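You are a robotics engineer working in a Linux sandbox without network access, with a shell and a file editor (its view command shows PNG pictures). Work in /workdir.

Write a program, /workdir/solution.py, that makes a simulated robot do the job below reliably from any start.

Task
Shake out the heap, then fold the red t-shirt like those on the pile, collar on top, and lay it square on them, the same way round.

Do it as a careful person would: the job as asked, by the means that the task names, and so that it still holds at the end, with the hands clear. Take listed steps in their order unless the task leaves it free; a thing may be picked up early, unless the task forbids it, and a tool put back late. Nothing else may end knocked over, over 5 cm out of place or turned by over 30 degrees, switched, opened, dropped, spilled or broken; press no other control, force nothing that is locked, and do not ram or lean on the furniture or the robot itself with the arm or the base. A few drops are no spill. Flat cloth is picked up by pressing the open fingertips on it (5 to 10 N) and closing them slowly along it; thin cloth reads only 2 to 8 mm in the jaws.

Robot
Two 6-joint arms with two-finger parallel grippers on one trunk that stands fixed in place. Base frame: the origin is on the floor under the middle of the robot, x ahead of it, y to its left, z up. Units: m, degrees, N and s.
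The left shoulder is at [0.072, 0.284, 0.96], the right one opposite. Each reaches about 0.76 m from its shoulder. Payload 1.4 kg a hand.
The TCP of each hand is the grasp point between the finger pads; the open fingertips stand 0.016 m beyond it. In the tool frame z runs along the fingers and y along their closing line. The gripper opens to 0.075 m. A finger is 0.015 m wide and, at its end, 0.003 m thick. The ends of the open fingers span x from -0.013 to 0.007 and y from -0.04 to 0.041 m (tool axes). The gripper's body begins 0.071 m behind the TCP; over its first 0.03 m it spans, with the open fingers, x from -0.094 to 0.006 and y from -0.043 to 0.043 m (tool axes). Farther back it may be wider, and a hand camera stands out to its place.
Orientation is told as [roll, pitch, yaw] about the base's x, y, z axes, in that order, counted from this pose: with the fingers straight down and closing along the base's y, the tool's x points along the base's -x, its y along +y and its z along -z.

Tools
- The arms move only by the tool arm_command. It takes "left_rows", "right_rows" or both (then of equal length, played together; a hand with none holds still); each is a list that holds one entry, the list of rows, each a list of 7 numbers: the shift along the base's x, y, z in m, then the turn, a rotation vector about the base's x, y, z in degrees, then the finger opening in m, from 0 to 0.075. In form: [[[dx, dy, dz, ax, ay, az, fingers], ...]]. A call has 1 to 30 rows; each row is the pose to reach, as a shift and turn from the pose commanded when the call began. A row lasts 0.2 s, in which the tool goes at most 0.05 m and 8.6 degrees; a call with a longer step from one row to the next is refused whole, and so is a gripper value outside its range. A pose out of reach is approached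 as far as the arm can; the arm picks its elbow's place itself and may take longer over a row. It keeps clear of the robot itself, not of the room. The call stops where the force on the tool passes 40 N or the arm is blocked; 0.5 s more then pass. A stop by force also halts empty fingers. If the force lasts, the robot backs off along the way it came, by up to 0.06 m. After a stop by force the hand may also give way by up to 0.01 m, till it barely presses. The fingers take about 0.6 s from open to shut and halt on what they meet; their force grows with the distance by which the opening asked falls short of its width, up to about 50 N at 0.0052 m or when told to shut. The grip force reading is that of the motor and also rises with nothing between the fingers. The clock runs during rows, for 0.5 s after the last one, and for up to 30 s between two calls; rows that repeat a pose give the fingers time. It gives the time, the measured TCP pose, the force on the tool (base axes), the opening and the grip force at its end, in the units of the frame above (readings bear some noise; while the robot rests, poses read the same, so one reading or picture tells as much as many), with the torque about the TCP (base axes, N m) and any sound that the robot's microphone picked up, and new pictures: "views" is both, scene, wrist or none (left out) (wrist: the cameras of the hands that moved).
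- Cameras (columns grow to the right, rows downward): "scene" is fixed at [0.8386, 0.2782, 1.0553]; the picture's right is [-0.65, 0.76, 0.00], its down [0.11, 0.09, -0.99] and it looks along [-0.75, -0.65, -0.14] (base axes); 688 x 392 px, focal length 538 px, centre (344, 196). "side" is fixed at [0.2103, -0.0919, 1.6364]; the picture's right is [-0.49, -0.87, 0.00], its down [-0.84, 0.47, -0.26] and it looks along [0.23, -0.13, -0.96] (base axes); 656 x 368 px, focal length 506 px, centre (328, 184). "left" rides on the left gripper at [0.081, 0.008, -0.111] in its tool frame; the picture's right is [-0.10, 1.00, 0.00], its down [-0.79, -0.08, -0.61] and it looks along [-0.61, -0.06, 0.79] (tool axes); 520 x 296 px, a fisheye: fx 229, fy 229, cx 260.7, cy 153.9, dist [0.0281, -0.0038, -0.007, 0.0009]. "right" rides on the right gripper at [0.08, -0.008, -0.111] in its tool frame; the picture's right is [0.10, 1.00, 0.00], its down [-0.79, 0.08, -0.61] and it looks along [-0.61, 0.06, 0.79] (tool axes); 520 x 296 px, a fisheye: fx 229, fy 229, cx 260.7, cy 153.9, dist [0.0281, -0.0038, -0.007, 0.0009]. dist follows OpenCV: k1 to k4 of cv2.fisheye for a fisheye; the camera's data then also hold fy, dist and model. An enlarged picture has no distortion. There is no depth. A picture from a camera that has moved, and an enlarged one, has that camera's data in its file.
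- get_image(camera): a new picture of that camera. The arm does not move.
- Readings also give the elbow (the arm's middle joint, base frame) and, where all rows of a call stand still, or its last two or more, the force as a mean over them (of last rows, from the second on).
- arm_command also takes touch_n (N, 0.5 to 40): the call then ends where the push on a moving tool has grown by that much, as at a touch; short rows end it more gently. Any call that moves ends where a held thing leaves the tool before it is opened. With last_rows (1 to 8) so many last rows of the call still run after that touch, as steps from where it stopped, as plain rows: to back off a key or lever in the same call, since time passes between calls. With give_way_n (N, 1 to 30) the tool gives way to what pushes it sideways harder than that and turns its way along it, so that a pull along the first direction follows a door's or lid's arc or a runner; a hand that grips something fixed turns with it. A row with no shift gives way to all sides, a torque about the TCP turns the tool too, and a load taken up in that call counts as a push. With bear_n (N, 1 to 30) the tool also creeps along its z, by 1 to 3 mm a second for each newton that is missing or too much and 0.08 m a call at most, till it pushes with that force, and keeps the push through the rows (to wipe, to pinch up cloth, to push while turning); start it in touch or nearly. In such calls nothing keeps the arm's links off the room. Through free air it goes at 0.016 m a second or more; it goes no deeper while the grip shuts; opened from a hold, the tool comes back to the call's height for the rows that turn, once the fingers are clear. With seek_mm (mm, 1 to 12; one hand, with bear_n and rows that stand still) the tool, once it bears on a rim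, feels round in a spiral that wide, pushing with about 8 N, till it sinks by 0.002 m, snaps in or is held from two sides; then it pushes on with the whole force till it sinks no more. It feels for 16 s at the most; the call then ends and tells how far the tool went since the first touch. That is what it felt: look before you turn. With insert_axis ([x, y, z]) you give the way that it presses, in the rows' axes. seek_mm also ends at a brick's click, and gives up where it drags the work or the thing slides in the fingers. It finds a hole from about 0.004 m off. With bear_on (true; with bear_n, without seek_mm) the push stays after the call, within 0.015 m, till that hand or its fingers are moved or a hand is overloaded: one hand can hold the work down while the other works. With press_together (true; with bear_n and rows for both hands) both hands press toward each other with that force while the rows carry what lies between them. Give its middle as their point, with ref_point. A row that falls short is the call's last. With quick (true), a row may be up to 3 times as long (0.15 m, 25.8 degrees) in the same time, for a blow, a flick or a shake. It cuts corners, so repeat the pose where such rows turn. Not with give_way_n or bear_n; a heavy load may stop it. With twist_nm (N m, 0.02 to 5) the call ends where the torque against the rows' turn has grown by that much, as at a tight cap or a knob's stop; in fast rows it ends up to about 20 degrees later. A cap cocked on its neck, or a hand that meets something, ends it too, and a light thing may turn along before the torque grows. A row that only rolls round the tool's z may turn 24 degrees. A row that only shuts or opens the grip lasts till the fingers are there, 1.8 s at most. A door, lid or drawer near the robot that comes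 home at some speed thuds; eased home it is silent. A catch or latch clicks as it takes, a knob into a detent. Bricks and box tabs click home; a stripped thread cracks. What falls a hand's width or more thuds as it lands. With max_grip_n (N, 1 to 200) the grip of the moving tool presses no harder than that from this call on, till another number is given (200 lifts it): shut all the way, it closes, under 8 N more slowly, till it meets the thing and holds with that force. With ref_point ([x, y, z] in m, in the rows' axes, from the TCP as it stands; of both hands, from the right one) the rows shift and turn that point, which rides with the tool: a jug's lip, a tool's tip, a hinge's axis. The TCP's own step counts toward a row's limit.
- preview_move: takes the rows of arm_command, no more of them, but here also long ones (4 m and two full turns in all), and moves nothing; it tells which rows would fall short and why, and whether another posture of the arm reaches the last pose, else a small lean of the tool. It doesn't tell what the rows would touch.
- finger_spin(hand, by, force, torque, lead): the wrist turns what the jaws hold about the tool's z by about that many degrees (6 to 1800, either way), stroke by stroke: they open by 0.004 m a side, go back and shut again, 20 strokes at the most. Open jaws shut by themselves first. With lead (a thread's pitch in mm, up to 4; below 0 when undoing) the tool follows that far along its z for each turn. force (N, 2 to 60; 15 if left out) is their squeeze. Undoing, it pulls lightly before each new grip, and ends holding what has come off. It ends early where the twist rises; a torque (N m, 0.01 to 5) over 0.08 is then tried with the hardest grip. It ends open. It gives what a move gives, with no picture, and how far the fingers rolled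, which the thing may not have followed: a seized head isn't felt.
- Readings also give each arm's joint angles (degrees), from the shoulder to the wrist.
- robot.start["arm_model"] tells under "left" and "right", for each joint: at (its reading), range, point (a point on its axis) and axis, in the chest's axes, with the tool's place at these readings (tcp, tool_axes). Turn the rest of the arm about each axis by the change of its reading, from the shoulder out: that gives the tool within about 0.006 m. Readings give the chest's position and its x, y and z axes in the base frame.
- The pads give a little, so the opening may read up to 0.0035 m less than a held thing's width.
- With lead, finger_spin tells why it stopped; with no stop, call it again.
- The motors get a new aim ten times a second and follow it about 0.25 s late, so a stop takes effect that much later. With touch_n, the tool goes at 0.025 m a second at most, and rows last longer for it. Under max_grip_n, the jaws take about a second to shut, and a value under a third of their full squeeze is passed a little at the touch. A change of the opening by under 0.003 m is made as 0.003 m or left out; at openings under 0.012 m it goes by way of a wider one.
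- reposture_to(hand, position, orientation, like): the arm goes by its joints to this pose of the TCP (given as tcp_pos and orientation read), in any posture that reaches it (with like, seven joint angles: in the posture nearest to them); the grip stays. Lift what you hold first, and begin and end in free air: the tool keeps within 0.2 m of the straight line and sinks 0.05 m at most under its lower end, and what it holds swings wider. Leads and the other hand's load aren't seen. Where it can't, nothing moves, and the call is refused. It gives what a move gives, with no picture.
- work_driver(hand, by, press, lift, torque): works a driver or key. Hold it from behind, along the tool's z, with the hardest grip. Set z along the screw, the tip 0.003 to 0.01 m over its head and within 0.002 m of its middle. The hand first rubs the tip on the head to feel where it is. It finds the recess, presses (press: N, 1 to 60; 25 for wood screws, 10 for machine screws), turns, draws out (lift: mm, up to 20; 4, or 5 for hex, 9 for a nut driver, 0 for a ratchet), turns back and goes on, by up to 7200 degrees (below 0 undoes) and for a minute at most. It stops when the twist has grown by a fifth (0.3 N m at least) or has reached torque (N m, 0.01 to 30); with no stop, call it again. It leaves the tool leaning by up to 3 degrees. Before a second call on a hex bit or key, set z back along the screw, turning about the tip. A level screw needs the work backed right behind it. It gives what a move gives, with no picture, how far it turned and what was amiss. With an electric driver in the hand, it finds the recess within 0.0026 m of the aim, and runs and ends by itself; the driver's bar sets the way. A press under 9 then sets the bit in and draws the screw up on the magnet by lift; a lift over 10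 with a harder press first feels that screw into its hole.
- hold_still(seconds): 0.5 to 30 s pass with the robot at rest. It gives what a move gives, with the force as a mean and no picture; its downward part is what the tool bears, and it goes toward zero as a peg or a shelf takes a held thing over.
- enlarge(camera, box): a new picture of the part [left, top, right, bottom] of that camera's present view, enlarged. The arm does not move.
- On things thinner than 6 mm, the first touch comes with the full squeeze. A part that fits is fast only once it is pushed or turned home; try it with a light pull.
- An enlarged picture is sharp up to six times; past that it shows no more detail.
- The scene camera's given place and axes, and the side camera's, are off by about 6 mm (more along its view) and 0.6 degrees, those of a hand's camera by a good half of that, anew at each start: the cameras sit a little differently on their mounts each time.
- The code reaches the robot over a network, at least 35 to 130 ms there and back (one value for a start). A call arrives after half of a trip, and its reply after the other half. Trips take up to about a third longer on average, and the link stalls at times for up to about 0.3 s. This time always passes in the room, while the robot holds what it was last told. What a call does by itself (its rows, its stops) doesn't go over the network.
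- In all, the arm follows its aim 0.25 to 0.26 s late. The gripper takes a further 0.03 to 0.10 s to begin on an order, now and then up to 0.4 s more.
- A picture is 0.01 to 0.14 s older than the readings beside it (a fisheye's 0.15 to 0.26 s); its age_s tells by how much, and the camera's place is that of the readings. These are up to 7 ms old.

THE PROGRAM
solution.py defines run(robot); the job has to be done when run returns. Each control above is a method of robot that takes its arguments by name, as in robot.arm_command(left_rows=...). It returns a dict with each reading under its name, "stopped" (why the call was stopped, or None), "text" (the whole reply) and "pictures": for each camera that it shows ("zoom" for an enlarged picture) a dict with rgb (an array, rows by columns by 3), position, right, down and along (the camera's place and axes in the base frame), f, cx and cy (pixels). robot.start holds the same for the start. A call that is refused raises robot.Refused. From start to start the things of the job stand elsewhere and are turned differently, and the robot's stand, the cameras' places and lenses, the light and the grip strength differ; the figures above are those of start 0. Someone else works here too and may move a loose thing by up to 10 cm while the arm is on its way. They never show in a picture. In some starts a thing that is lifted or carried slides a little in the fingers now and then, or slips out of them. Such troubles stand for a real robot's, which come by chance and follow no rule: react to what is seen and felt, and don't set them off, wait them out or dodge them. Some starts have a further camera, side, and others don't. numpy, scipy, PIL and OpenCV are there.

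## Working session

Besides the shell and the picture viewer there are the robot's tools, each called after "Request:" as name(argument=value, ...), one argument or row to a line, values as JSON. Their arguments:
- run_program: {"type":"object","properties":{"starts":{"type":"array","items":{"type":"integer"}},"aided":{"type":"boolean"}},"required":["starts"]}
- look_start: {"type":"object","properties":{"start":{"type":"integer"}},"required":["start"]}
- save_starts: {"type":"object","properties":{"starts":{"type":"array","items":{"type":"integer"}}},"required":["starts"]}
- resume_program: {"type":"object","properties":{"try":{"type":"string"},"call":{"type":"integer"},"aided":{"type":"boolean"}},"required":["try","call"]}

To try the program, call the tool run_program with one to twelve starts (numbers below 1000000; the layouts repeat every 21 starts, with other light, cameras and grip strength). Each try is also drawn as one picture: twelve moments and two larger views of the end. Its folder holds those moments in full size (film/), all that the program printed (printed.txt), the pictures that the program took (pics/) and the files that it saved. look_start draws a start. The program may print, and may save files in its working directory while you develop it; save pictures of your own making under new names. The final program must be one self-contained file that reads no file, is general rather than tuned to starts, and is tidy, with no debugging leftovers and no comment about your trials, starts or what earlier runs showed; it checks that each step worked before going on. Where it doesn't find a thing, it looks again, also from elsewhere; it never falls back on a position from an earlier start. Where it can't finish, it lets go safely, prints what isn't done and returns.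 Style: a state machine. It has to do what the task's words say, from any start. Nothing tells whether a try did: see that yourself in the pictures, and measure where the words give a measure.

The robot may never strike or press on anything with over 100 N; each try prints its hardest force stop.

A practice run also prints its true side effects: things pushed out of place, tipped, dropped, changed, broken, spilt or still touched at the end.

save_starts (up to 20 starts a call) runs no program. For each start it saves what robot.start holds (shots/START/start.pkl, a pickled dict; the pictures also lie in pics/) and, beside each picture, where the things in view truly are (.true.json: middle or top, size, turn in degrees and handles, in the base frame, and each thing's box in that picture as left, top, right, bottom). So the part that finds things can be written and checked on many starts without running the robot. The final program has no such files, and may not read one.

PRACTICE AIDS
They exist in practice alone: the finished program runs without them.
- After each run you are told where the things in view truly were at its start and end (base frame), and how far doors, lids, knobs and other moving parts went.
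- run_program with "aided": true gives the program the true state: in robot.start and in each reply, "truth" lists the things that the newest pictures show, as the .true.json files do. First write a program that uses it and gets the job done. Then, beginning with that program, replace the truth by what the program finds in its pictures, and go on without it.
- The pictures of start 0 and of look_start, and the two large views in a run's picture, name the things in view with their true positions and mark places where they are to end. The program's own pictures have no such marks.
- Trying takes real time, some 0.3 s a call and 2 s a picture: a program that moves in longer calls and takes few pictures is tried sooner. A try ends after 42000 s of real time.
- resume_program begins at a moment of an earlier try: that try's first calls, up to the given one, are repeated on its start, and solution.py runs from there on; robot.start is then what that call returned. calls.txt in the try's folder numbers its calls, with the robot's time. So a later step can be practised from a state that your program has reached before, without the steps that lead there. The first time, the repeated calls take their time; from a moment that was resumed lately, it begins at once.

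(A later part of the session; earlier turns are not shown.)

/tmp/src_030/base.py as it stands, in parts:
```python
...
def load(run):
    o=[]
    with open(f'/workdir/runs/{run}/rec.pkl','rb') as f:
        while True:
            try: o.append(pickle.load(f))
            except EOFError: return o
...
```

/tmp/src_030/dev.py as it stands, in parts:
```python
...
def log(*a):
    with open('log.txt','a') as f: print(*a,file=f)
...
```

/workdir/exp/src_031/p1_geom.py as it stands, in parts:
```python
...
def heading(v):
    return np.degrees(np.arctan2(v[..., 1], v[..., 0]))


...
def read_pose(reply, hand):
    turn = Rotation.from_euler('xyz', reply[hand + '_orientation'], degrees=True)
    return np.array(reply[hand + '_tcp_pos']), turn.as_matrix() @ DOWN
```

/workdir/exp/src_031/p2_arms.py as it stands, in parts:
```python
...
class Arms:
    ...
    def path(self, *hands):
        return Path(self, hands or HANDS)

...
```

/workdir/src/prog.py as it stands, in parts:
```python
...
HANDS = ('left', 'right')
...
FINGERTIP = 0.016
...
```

View /workdir/view/a.jpg

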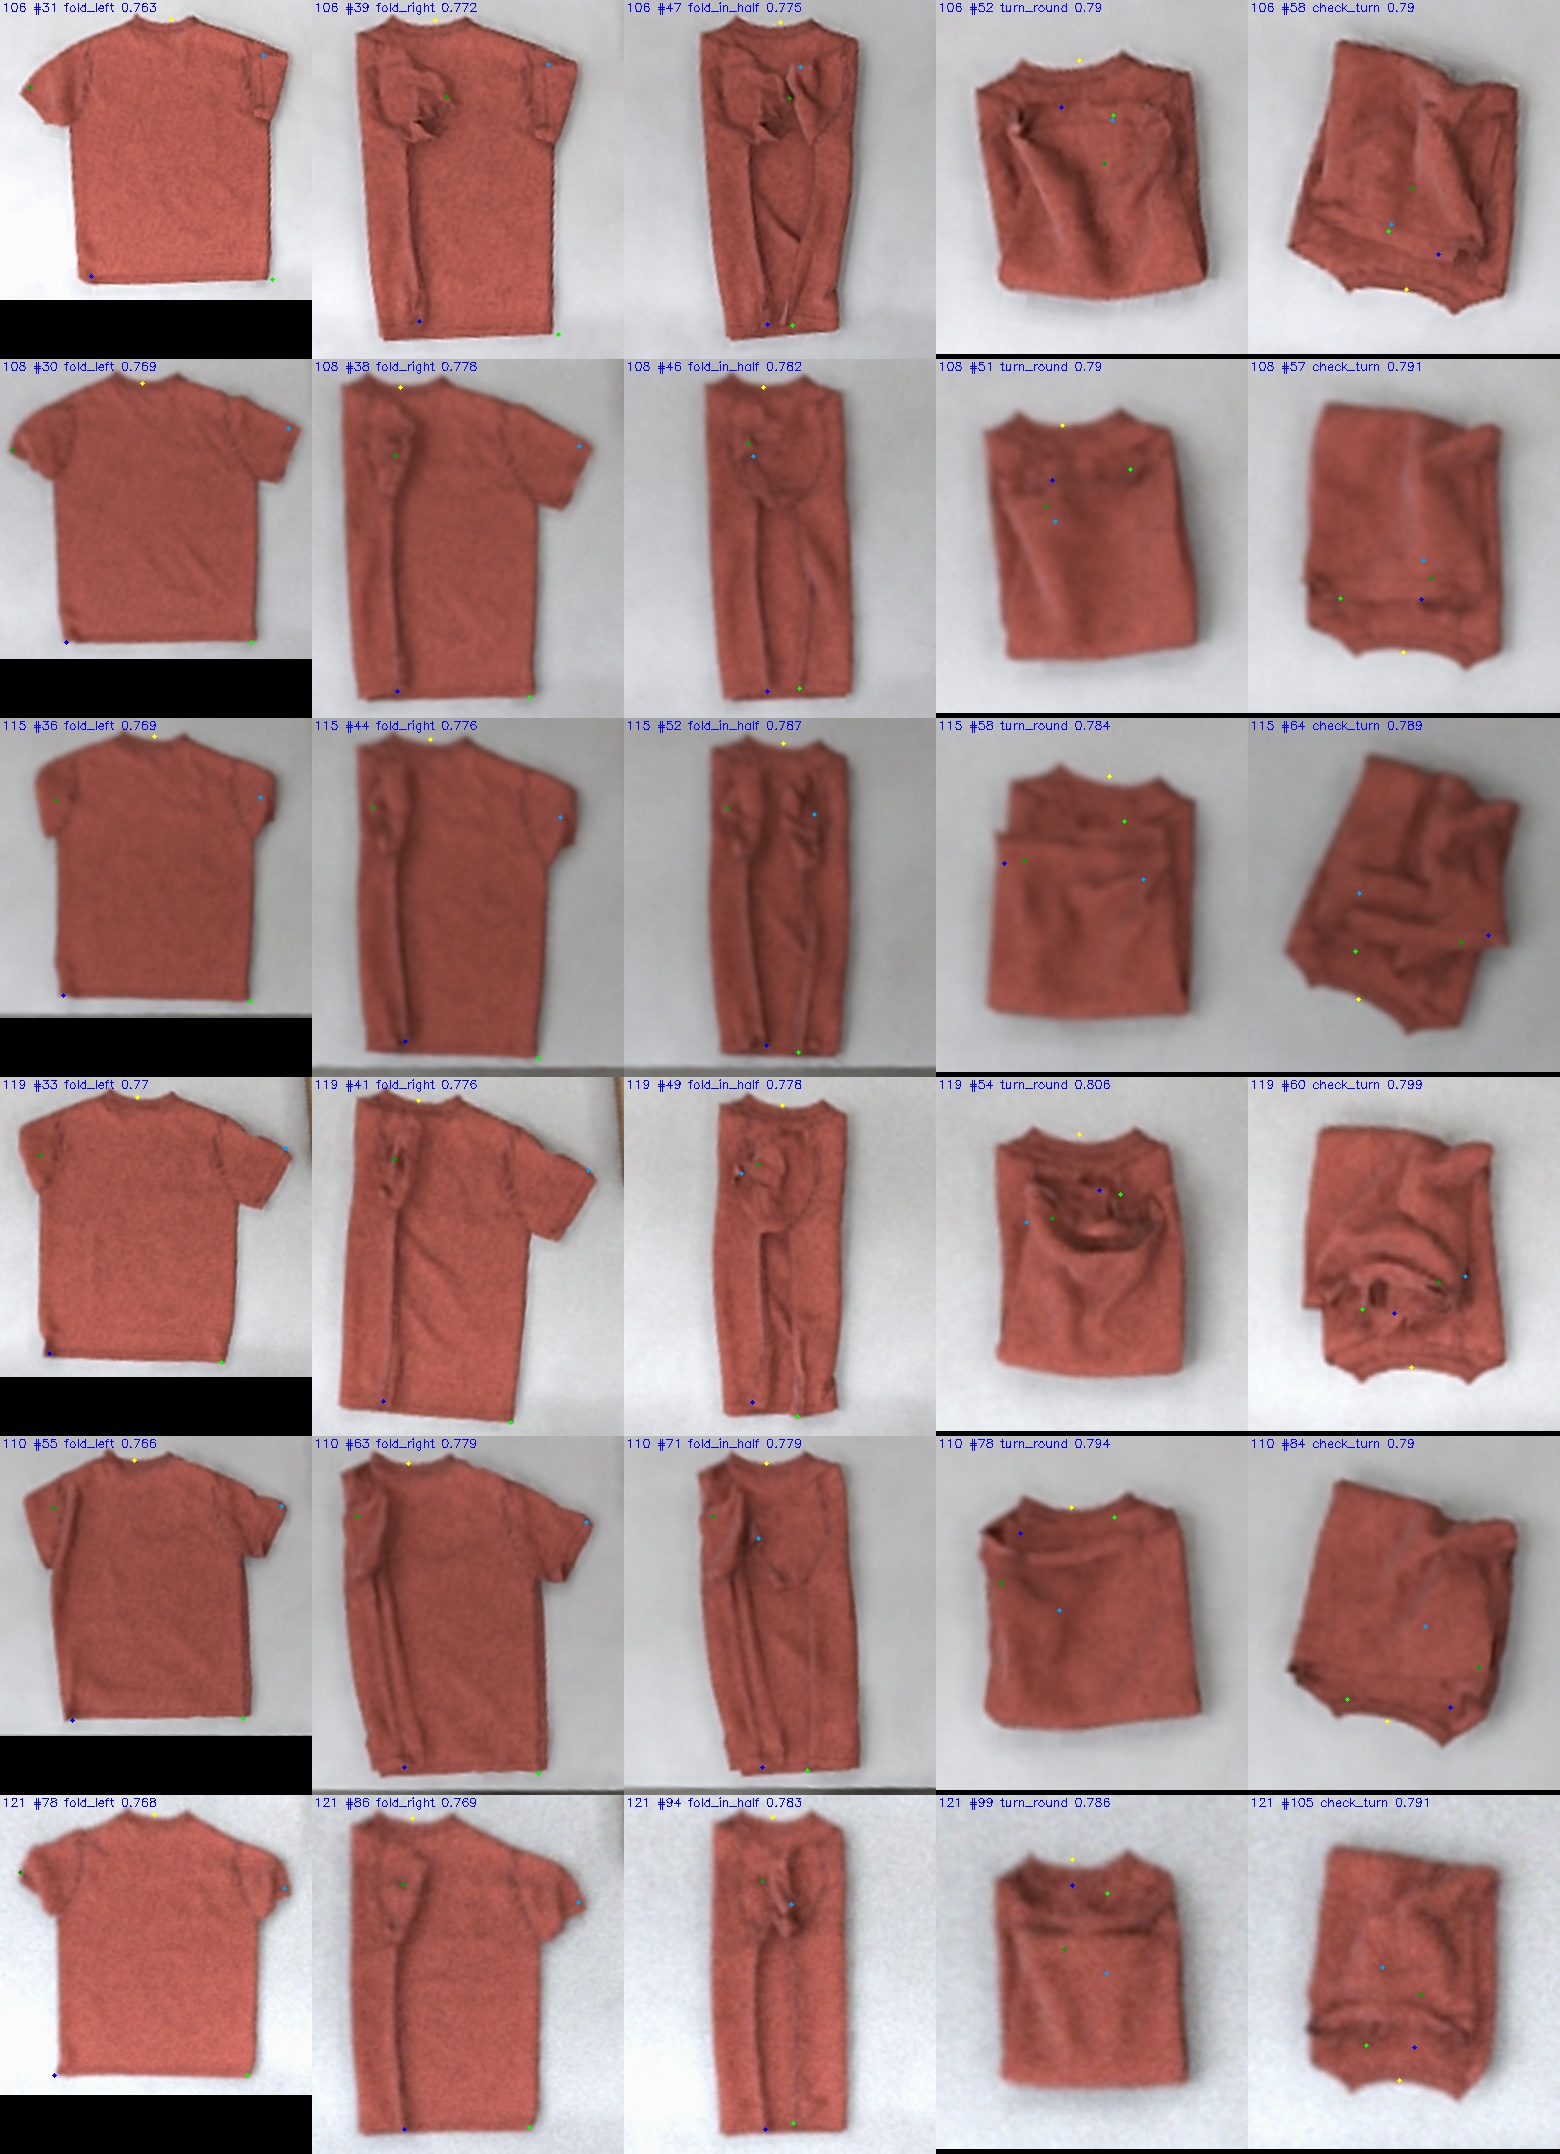

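```bash
cd /workdir; python3 /tmp/r3.py 031:105,031:108,031:119,031:125,031:121,031:109 6; grep -h "neckline.*0.796" runs/031_start{105,108,119,125,121,109}/log.txt | sed 's/.*->//' ; cp view/a.jpg view/b.jpg; ls runs/031_start121/film
```

```text
105 size [0.268 0.178] off [ 0.009 -0.006] turn -7 corners 0.052 out 0.047 true neck [ 0.133 -0.087] top 0.83 zoom 1 neckline 2.8 v 0.032
108 size [0.236 0.183] off [-0.007 -0.008] turn -8 corners 0.033 out 0.039 true neck [ 0.106 -0.06 ] top 0.832 zoom 1 neckline 3.7 v -0.050
119 size [0.243 0.162] off [-0.012 -0.011] turn -3 corners 0.037 out 0.039 true neck [ 0.111 -0.058] top 0.853 zoom 1 neckline 3.4 v -0.050
125 size [0.247 0.175] off [-0.009  0.004] turn -5 corners 0.035 out 0.037 true neck [ 0.111 -0.031] top 0.825 zoom 1 neckline 6.5 v -0.036
121 size [0.235 0.176] off [-0.002 -0.011] turn -5 corners 0.030 out 0.027 true neck [ 0.115 -0.05 ] top 0.828 zoom 1 neckline 2.7 v 0.022
 (2.383894, 0.048)
 (3.596148, -0.050)
 (3.7288926, -0.050)
 (6.558648, -0.036)
 (2.7114725, 0.022)
00_0s.png
01_30s.png
02_53s.png
03_72s.png
04_93s.png
05_120s.png
06_157s.png
07_199s.png
08_251s.png
09_297s.png
10_375s.png
11_457s.png
```

View /workdir/view/b.jpg

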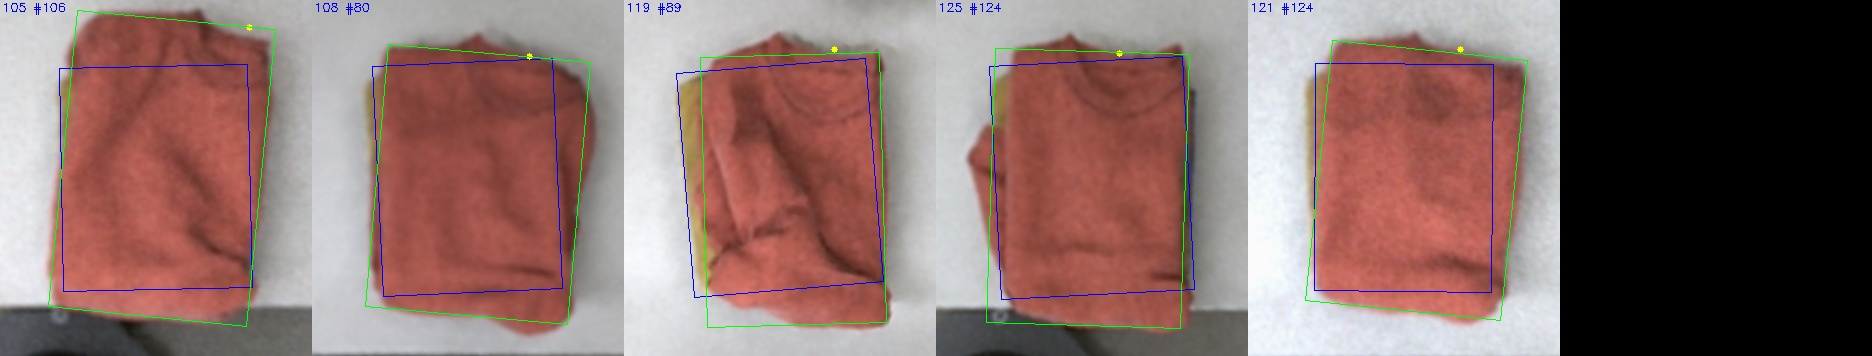

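```bash
cd /workdir; cat > /tmp/r6.py <<'E'
import sys,glob; sys.path.insert(0,'/workdir')
from tops import *
for run in sys.argv[1].split(','):
  for f in sorted(glob.glob(f'/workdir/runs/{run}_start*/log.txt')):
    R=f.split('/')[-2]; txt=open(f).read().split('\n'); n=0; calls=[]
    for l in txt:
        if l.startswith('#'): n=int(l[1:].split()[0])
        if '> '+sys.argv[2] in l: calls.append(n)
    if not calls: continue
    L=load(R)
    for call in calls:
      k=next((k for k in range(call+1,min(call+6,len(L))) if L[k][1]=='arm_command' and L[k][2].get('right_rows',[[[1]]])[0][-1][-1]==0),None)
      if k is None: continue
      o=R[4:]
      for h in HANDS:
        if h+'_rows' not in L[k][2]: continue
        p,Rm=read_pose(L[k-1][3],h); y=Rm[:,1]*np.sign(Rm[0,1]); o+=f" | {h[0]} tip {p+FINGERTIP*Rm[:,2]} z{Rm[:,2].round(2)} axis {heading(y):.0f} up {np.degrees(np.arcsin(y[2])):.0f} w {L[k][3][h+'_gripper_width']*1000:.1f}"
      print(o)
E
python3 /tmp/r6.py 029,030,031 swing_round; python3 /tmp/r6.py 031 fold_hem
```

```text
start66 | r tip [0.462 0.065 0.746] z[ 0.04  0.03 -1.  ] axis 33 up 3 w 8.4
start67 | r tip [0.468 0.086 0.751] z[ 0.07  0.07 -1.  ] axis 26 up 5 w 7.7
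start71 | r tip [0.447 0.061 0.746] z[ 0.01  0.01 -1.  ] axis 36 up 1 w 6.8
start73 | r tip [0.454 0.056 0.748] z[ 0.02  0.01 -1.  ] axis 36 up 1 w 8.1
start76 | r tip [0.457 0.068 0.748] z[ 0.01  0.01 -1.  ] axis 29 up 1 w 8.1
start79 | r tip [0.464 0.037 0.752] z[ 0.02  0.01 -1.  ] axis 33 up 1 w 8.0
start101 | r tip [0.446 0.06  0.751] z[ 0.02  0.01 -1.  ] axis 34 up 1 w 7.6
start102 | r tip [0.436 0.079 0.742] z[ 0.02  0.01 -1.  ] axis 28 up 1 w 7.2
start103 | r tip [0.432 0.071 0.75 ] z[ 0.02  0.01 -1.  ] axis 32 up 1 w 7.7
start104 | r tip [0.441 0.081 0.75 ] z[ 0.02  0.01 -1.  ] axis 33 up 1 w 8.8
start86 | r tip [0.44  0.085 0.756] z[ 0.01  0.01 -1.  ] axis 35 up 1 w 7.0
start93 | r tip [0.431 0.085 0.752] z[ 0.02  0.02 -1.  ] axis 39 up 1 w 8.6
start94 | r tip [0.441 0.067 0.748] z[ 0.02  0.01 -1.  ] axis 29 up 1 w 8.3
start99 | r tip [0.444 0.084 0.751] z[ 0.02  0.01 -1.  ] axis 30 up 1 w 8.3
start105 | r tip [0.428 0.063 0.752] z[ 0.02  0.01 -1.  ] axis 34 up 1 w 8.4
start106 | r tip [0.428 0.093 0.75 ] z[ 0.05  0.04 -1.  ] axis 36 up 4 w 6.9
start108 | r tip [0.427 0.076 0.749] z[ 0.02  0.01 -1.  ] axis 36 up 1 w 6.7
start109 | r tip [0.439 0.105 0.751] z[ 0.04  0.04 -1.  ] axis 30 up 3 w 6.1
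start110 | r tip [0.429 0.083 0.75 ] z[ 0.02  0.01 -1.  ] axis 35 up 1 w 7.8
start111 | r tip [0.442 0.061 0.75 ] z[ 0.01  0.01 -1.  ] axis 29 up 1 w 6.5
start115 | r tip [0.439 0.075 0.75 ] z[ 0.02  0.01 -1.  ] axis 28 up 1 w 7.2
start119 | r tip [0.44  0.069 0.748] z[ 0.02  0.01 -1.  ] axis 32 up 1 w 7.7
start121 | r tip [0.441 0.079 0.751] z[ 0.01  0.01 -1.  ] axis 33 up 1 w 7.7
start125 | r tip [0.431 0.076 0.753] z[ 0.02  0.01 -1.  ] axis 35 up 1 w 6.9
start105 | l tip [0.329 0.044 0.755] z[ 0.03 -0.58 -0.81] axis 2 up 1 w 2.7 | r tip [ 0.345 -0.075  0.748] z[ 0.01  0.59 -0.81] axis 1 up 2 w 4.4
start106 | l tip [0.31  0.058 0.748] z[ 0.04 -0.6  -0.8 ] axis 2 up 1 w 1.8 | r tip [ 0.314 -0.068  0.746] z[-0.02  0.58 -0.81] axis 2 up 0 w 1.8
start108 | l tip [0.309 0.065 0.741] z[ 0.06 -0.59 -0.8 ] axis 3 up 1 w 3.1 | r tip [ 0.312 -0.083  0.742] z[-0.03  0.58 -0.81] axis 4 up 0 w 1.9
start109 | l tip [0.379 0.093 0.748] z[ 0.   -0.59 -0.81] axis -2 up 1 w 4.5 | r tip [ 0.371 -0.037  0.752] z[ 0.04  0.6  -0.8 ] axis -1 up 2 w 2.2
start110 | l tip [0.331 0.083 0.742] z[ 0.04 -0.58 -0.82] axis 3 up 0 w 0.0 | r tip [ 0.346 -0.069  0.747] z[-0.01  0.59 -0.81] axis 4 up 2 w 3.2
start111 | l tip [0.34  0.054 0.742] z[ 0.03 -0.59 -0.8 ] axis 1 up 2 w 2.6 | r tip [ 0.328 -0.097  0.745] z[-0.    0.58 -0.81] axis 1 up 0 w 0.0
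start115 | l tip [0.38  0.093 0.742] z[-0.01 -0.58 -0.81] axis -1 up 0 w 1.1 | r tip [ 0.383 -0.05   0.745] z[ 0.04  0.59 -0.81] axis -1 up 2 w 5.3
start116 | l tip [0.325 0.058 0.743] z[ 0.06 -0.6  -0.8 ] axis 4 up 2 w 3.4 | r tip [ 0.327 -0.094  0.746] z[-0.03  0.58 -0.81] axis 4 up 1 w 0.0
start116 | l tip [0.32  0.077 0.741] z[ 0.04 -0.58 -0.82] axis 4 up 0 w 0.0 | r tip [ 0.336 -0.057  0.748] z[-0.   0.6 -0.8] axis 4 up 3 w 3.4
start119 | l tip [0.32  0.037 0.754] z[ 0.02 -0.6  -0.8 ] axis -0 up 2 w 3.4 | r tip [ 0.322 -0.085  0.743] z[ 0.01  0.58 -0.81] axis -0 up 0 w 1.5
start121 | l tip [0.32  0.057 0.744] z[ 0.03 -0.59 -0.8 ] axis 1 up 2 w 3.8 | r tip [ 0.32  -0.068  0.748] z[ 0.02  0.6  -0.8 ] axis 1 up 2 w 4.6
start125 | l tip [0.324 0.057 0.738] z[ 0.05 -0.59 -0.81] axis 3 up 1 w 3.0 | r tip [ 0.332 -0.081  0.745] z[-0.03  0.58 -0.82] axis 3 up 0 w 2.6
```

```bash
cd /workdir; ls; wc -l src/*.py
```

```text
build.py
calib_an.py
coll.py
ed.py
exp
fake.py
hand_masks.pkl
layouts.py
mont.py
pics
res.py
runs
seq.py
shots
show.py
smoke.py
solution.py
src
st.py
start0
tools_tmp
top.py
tops.py
view
vs2.py
vsearch.py
   194 src/base.py
    41 src/dev.py
    91 src/e_common.py
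    71 src/harness.py
   185 src/p1_geom.py
   141 src/p2_arms.py
   270 src/p3_cam.py
   114 src/p4_things.py
   185 src/p5_shirt.py
   293 src/p6_moves.py
   184 src/p7_slide.py
   370 src/p8_job.py
  1742 src/prog.py
  3881 total
```

```bash
cd /workdir; cat src/p6_moves.py
```

```text
# ---------------------------------------------------------- handling cloth

ASIDE = {h: forward(h, [-10, 0, 55, 82, 90, 0]) for h in HANDS}
PINCH_Z = TABLE_Z + 0.002


def other(hand):
    return HANDS[1 - HANDS.index(hand)]


def viewpoint(point):
    """The right hand's pose for looking down on this point, past the fingers."""
    outward = np.asarray(point) - BASE['right'][:2]
    past = np.interp(np.linalg.norm(outward), [0.235, 0.32, 0.55], [0, 20, 20])
    return forward('right', [min(heading(outward) + past, 62), 9, 33, 77, 105, -108])


def fingertips_at(hand, point, yaw=0., free=20., lean=0., room=4.):
    """A pose with the fingertips at the point, closing across `yaw` give or take `free`, and fairly upright."""
    options = [(abs(t - lean) + 30 * (d / max(free, 1)) ** 2, yaw + d, t)
               for d in np.arange(-free, free + 1, 5.) for t in range(-30, 47, 2)]
    for _, y, t in sorted(options):
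        R = tool(y, t)
        p = np.asarray(point, float) - FINGERTIP * R[:, 2]
        if trunk_gap(p, R) > 0 and slack(hand, p, R) > room and slack(hand, p + 0.05 * UP, R) > 1:
            return p, R
    raise Trouble(f'the {hand} hand cannot reach {np.round(point, 2)}')


def nearest_to(hand, point, yaw, free, lean=0.):
    """The same, but a point that is too far away is drawn in towards the shoulder."""
    inward = unit(at_height(BASE[hand] - point, 0))
    for distance in np.arange(0.004, 0.15, 0.008):
        try:
            fingertips_at(hand, point + (distance - 0.008) * inward, yaw, free, lean, room=2)
            return fingertips_at(hand, point + max(distance - 0.004, 0) * inward, yaw, free, lean, room=5)
        except Trouble:
            continue
    raise Trouble(f'the {hand} hand cannot reach {np.round(point, 2)}')


def crosswise(hand, point, axis, tilt=0.):
    """A pose with the fingertips at the point that closes along `axis`.

    The fingers point towards the other hand, to keep the wrists apart, and forward by about `tilt`.
    """
    options = [(abs(t - tilt) + 0.7 * abs(inward - 35), t, inward) for t in range(-30, 91, 3) for inward in range(0, 66, 5)]
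    for _, t, inward in sorted(options):
        R = rz(axis) @ ry(-t) @ tool(-90 * SIDE[hand], inward)
        p = np.asarray(point, float) - FINGERTIP * R[:, 2]
        if slack(hand, p, R) > 4:
            return p, R
    raise Trouble(f'the {hand} hand cannot reach {np.round(point, 2)}')


def raised(poses, height):
    return {h: (p + height * UP, R) for h, (p, R) in poses.items()}


def shifted(poses, offsets):
    return {h: (p + at_height(offsets[h], 0), R) for h, (p, R) in poses.items()}


def press_and_close(path, poses, opening, lift):
    """Press the open fingertips on the cloth, close them along it and raise it a little.

    The arm is soft, the more so the farther it reaches: how far it stays above its command tells how hard it presses.
    """
    arms, hands = path.arms, list(poses)

    def by_reach(hand, values):
        return np.interp(np.linalg.norm((poses[hand][0] - BASE[hand])[:2]), [0.3, 0.5, 0.62], values)

    path.fingers(opening, hands).to(raised(poses, 0.05), by_joints=True).to(raised(poses, 0.012), step=0.02)
    path.to({h: (p - by_reach(h, [0.006, 0.011, 0.016]) * UP, R) for h, (p, R) in poses.items()}, rows=3).by(-0.0005 * UP, hands)
    try:
        path.run()
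        missing = {h: by_reach(h, [0.008, 0.017, 0.026]) + arms.deeper[h] - arms.lag(h)[2] for h in hands}
        path.each_by({h: -np.clip(missing[h], -0.006, 0.014) * UP for h in hands})
        path.by(0.002 * UP, hands, opening=0.014, rows=3).by(0.001 * UP, hands, opening=0.).by(0.003 * UP, hands, rows=3)
        path.to(raised(poses, lift), step=0.02).run()
    except Trouble as trouble:
        for h in hands:
            arms.deeper[h] -= 0.003 * (h in str(trouble) and 'force' in str(trouble))
        raise


def pinch(path, cloth, poses, opening=0.035, lift=0.015, thickness=0.):
    """Hover, look and pinch; a hand that catches too little tries again farther into the cloth.

    Returns how far off its pose each hand saw the cloth.
    """
    arms, tips = path.arms, {h: p + FINGERTIP * R[:, 2] for h, (p, R) in poses.items()}
    reply = path.fingers(opening, list(poses)).to(raised(poses, 0.05), by_joints=True).wait(2).run(views='wrist')
    offsets = {h: np.maximum(cloth.offset(reply, h, tips[h]), [-trunk_gap(*poses[h]), -np.inf]) for h in poses}
    for farther, least in ((0., thickness), (0.007, thickness), (0.014, 0.)):
        press_and_close(path, shifted(poses, {h: offsets[h] + farther * cloth.inward(tips[h]) for h in poses}), opening, lift)
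        poses = {h: pose for h, pose in poses.items() if not arms.holds(h, least)}
        if not poses:
            return offsets
        for h in poses:
            arms.deeper[h] = min(arms.deeper[h] + 0.0015 * (not arms.holds(h)), 0.004)
        let_go(path, list(poses), opening)
    raise Trouble(f"the {' and the '.join(poses)} hand caught no cloth")


def let_go(path, hands=HANDS, opening=0.03):
    return path.by(0.001 * UP, hands, opening=opening).by(0.002 * UP, hands, rows=2)


def draw_back(path, hands=HANDS):
    return path.each_by({h: 0.02 * UP - 0.05 * path.at[h][1][:, 2] for h in hands}, step=0.03)


class Spread:
    """The shirt, held by two pinches. Each hand keeps its turn against the line between them, so that nothing twists."""

    def __init__(self, arms):
        left, right = (arms.aim[h][0] for h in HANDS)
        self.arms, self.half_span, self.taken_at = arms, max(np.linalg.norm(left - right) / 2, 0.125), (left + right) / 2
        self.rolls = {h: wrap(heading(arms.aim[h][1][:, 1]) - heading(left - right)) for h in HANDS}

    def at(self, x, z, lean, y=0.):
        return {h: leaning(h, [x, y + SIDE[h] * self.half_span, z], 0, lean, np.clip(self.rolls[h], -100, 100)) for h in HANDS}

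    def lift(self):
        self.arms.path().to(self.at(0.43, 1.04, 45, self.taken_at[1] / 2)).to(self.at(0.45, 1.27, 75)).run()

    def stretch(self, most):
        """Part the hands until the cloth holds them back."""
        while self.half_span < most:
            self.half_span = min(self.half_span + 0.02, most)
            self.arms.path().to(self.at(0.45, 1.27, 75)).run()
            held_back = (self.arms.lag('right') - self.arms.lag('left'))[1] / 2
            if held_back > 0.009:
                self.half_span -= held_back
                break

    def shake(self):
        path = self.arms.path()
        for x, z in 3 * [(0.53, 1.21), (0.42, 1.3)]:
            path.to(self.at(x, z, 75), step=0.1495, turn=25).wait(1)
        path.to(self.at(0.45, 1.27, 75)).run(quick=True)

    def put_down(self, path):
        draw_back(let_go(path)).run()

    def lay_away(self, hem_x):
        """Let the lower edge down on the table and lay the rest out beyond it."""
        y, far_x = max(self.half_span - 0.235, 0), max(hem_x + 0.3, 0.66)
        near_x = max(far_x - 0.39, 0.3)
        path = self.arms.path().to(self.at(near_x, 1.17, 60, y)).wait(2).to(self.at(near_x, 1.09, 50, y))
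        self.put_down(path.to(self.at(far_x, TABLE_Z + 0.04, 40, y), step=0.04))

    def fling(self, hem_x):
        """Swing the hanging shirt out over the table, draw it down flat towards the robot and let go."""
        path = self.arms.path()
        path.to(self.at(0.33, 1.22, 70)).run()
        for x, z, lean in ((0.42, 1.22, 70), (0.55, 1.21, 78), (0.66, 1.17, 82), (0.67, 1.15, 82), (0.67, 1.04, 74),
                           (0.63, 0.91, 54), (0.57, 0.83, 36)):
            path.to(self.at(x, z, lean), step=0.149, turn=25)
        path.run(quick=True)
        self.draw_to(hem_x)

    def draw_to(self, hem_x):
        self.put_down(self.arms.path().to(self.at(hem_x + 0.015, TABLE_Z + 0.028, 4), step=0.035))


class Side:
    """A side of the spread shirt: the hand next to it takes the sleeve, and the other hand helps at the corner of the hem."""

    def __init__(self, arms, cloth, shirt, hand):
        helper, sign = other(hand), SIDE[hand]
        self.path, self.cloth, self.shirt, self.hand, self.helper, self.sign = arms.path(), cloth, shirt, hand, helper, sign
        self.holds = {hand: cloth.sleeve_hold(shirt, sign), helper: cloth.hem_corner(shirt, sign) + [0.022, -0.012]}
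        self.taken_up = {hand: np.interp(self.holds[hand][1], [0.175, 0.195], [0.046, 0.026]), helper: 0.012}
        self.offsets = {h: np.zeros(2) for h in HANDS}
        corner = at_height(shirt.world(self.holds[helper] * [1, sign]), PINCH_Z)
        self.upright = fingertips_at(helper, corner, shirt.angle, 20, room=8)[1]
        self.waiting = {hand: leaning(hand, [0.5, sign * 0.36, 0.92], 0, 15)}

    def pose(self, hand, point, angle):
        """The fingertips at the point, once the side has turned by this angle; the helper leans over with the cloth."""
        if hand == self.hand:
            return nearest_to(hand, point, self.shirt.angle - self.sign * min(angle / 6, 15), 15)
        axis = self.sign * at_height(towards(self.shirt.angle), 0)
        R = from_rotvec(np.interp(angle, [0, 60, 180], [0, 42, 50]) * axis) @ self.upright
        return point - FINGERTIP * R[:, 2], R

    def at(self, hands, angle, above=0., beyond=0.):
        """Poses on the arc over the fold line."""
        def pose(hand):
            (u, v), c, s = self.holds[hand], np.cos(np.radians(angle)), np.sin(np.radians(angle))
            radius = v - FOLD_LINE - self.taken_up[hand] / 2
            point = self.shirt.world([u, self.sign * (v - radius * (1 - c) - beyond)]) + self.offsets[hand]
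            return self.pose(hand, at_height(point, PINCH_Z + above + 0.7 * radius * s), angle)

        return {h: pose(h) for h in hands}

    def take(self):
        """The helper goes first: leaning over, it makes room for the other hand."""
        self.path.fingers(0.035).to({**self.waiting, **self.at([self.helper], 0, 0.12)}, by_joints=True)
        self.offsets.update(pinch(self.path, self.cloth, self.at([self.helper], 0), lift=0.012))
        self.path.to(self.at([self.helper], 60, 0.01))
        self.offsets.update(pinch(self.path, self.cloth, self.at([self.hand], 0), lift=0.012))
        return self.path.to(self.at(HANDS, 55, 0.01), step=0.035).to(self.at(HANDS, 90, 0.01), step=0.035)

    def fold(self):
        path = self.take().to(self.at(HANDS, 130, 0.01), step=0.035).to(self.at(HANDS, 165, 0.01), step=0.035)
        let_go(path.to(self.at(HANDS, 180, 0.014, -0.003)), opening=0.025).to(self.at(HANDS, 180, 0.024, 0.013))
        path.to({**self.at([self.hand], 180, 0.084, 0.013), **self.at([self.helper], 180, 0.06, 0.08)}, step=0.03)
        path.to({**self.waiting, **self.at([self.helper], 180, 0.12, 0.15)}, by_joints=True).run()

    def turn_over(self, hem_x):
        """Lift the shirt by this side, carry it outward and lay it down on its other face, like a page."""
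        def at(corner, sleeve):
            corner = np.array([hem_x + 0.03, self.sign * corner[0], TABLE_Z + corner[1]])
            sleeve = np.array([min(0.595, corner[0] + apart - 0.04), self.sign * sleeve[0], TABLE_Z + sleeve[1]])
            return {self.helper: self.pose(self.helper, corner, 180), self.hand: leaning(self.hand, sleeve, self.sign * -15, 20)}

        apart = self.holds[self.hand][0] - self.holds[self.helper][0]
        path = self.take().to(at((0.11, 0.2), (0.17, 0.27))).to(at((0.19, 0.33), (0.29, 0.42))).wait(2)
        for corner, sleeve in (((0.12, 0.3), (0.23, 0.36)), ((0., 0.19), (0.1, 0.22)), ((-0.14, 0.025), (-0.04, 0.043))):
            path.to(at(corner, sleeve), step=0.04)
        draw_back(let_go(path)).to(at((-0.22, 0.14), (0.1, 0.2))).run()


def across(frame, u, z, half, tilt=0.):
    """Poses for both hands on the two sides of a strip, closing along it."""
    return {h: crosswise(h, at_height(frame.world([u, SIDE[h] * half]), z), frame.angle, tilt) for h in HANDS}


def fold_hem_to_collar(arms, cloth, strip, half, table_edge):
    """Draw the strip nearer by its hem, then turn the hem over to the collar."""
    half, start = max(half - 0.016, 0.07), max(0.012, table_edge + 0.025 - strip.origin[0])
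    end = 0.365 - start
    path = arms.path().fingers(0.035).to(across(strip, start, PINCH_Z + 0.08, half + 0.04), by_joints=True)
    offsets = pinch(path, cloth, across(strip, start, PINCH_Z, half))

    def at(u, z, tilt=0.):
        return shifted(across(strip, u, z, half, tilt), offsets)

    strip = strip.moved([min(0.225 - strip.origin[0], 0), 0])
    path.to(at(start, 0.765), step=0.03)
    for share, z, tilt in ((0.08, 0.83, 0), (0.25, 0.89, -10), (0.5, 0.915, -20), (0.78, 0.87, -30), (0.93, 0.81, -30), (1, 0.78, -30)):
        path.to(at(start + share * (end - start), z, tilt), step=0.04)
    let_go(path).to(at(end + 0.025, 0.795, -30)).by(0.06 * UP)
    path.each_by({h: np.array([-0.08, SIDE[h] * 0.08, 0.03]) for h in HANDS}).run()


def swing_round(arms, cloth, parcel, near_x):
    """Pinch the left end of the fold and lead it round, so that the folded shirt trails half round on the table."""
    def at(point, turn, z):
        azimuth = heading(point - BASE['right'][:2])
        for lean in range(0, 50, 2):
            R = tool(azimuth, lean, parcel.angle - 60 + turn - azimuth)
            p = at_height(point, z) - FINGERTIP * R[:, 2]
            if slack('right', p, R) > 4:
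                break
        return {'right': (p, R)}

    hold, radius, first_turn = parcel.world(parcel.half * [-1, 1] + [0.018, -0.02]), 0.16, 30
    path = arms.path('right')
    pinch(path, cloth, at(hold, 0, PINCH_Z + 0.006), opening=0.05, lift=0.012)
    nearest = np.array([near_x, 0.085])
    path.to(at(nearest, first_turn, TABLE_Z + 0.02), step=0.025)
    pivot = nearest - radius * towards(parcel.angle + 140 + first_turn)
    for turn in np.linspace(first_turn, 180 - parcel.angle, 11)[1:]:
        path.to(at(pivot + radius * towards(parcel.angle + 140 + turn), turn, TABLE_Z + 0.02), step=0.025)
    draw_back(let_go(path.wait(1), ['right']), ['right']).run()


def lay_on_pile(arms, cloth, parcel, pile):
    """Lift the folded shirt by its fold and lay it on the pile, the collar first and facing up."""
    (fold, half), length = cloth.fold_edge(parcel), 2 * parcel.half[0] + 0.009
    path = arms.path().fingers(0.035).to(across(fold, -0.015, TABLE_Z + 0.09, half + 0.036, -15), by_joints=True)
    offsets = pinch(path, cloth, across(fold, -0.015, TABLE_Z + 0.008, half, -15), lift=0.02, thickness=0.003)

    def at(frame, u, z, tilt):
        return shifted(across(frame, u, z, half + 0.006, tilt), offsets)

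    for u, height in ((-0.04, 0.13), (-0.1, 0.23), (-0.08, 0.28)):
        path.to(at(fold, u, TABLE_Z + height, 10), step=0.04)
    collar = pile.moved([length / 2, 0])
    path.to(at(collar, 0.04, PILE_TOP + length + 0.02, 10), step=0.04).wait(1)
    path.to(at(collar, 0.035, PILE_TOP + length - 0.01, 10), step=0.02).wait(2)
    for angle in (20, 40, 60, 78, 90):
        c, s = abs(np.cos(np.radians(angle))), np.sin(np.radians(angle))
        path.to(at(collar, 0.035 - (length + 0.02) * s ** 1.35, PILE_TOP + 0.018 + (length - 0.028) * c ** 1.35, 10 + angle / 2), step=0.03)
    let_go(path.wait(2), opening=0.035).to(at(collar, -length - 0.015, PILE_TOP + 0.05, 55), step=0.02).by(0.06 * UP)
    path.by([0, 0.12, 0.04], ['left']).run()
```

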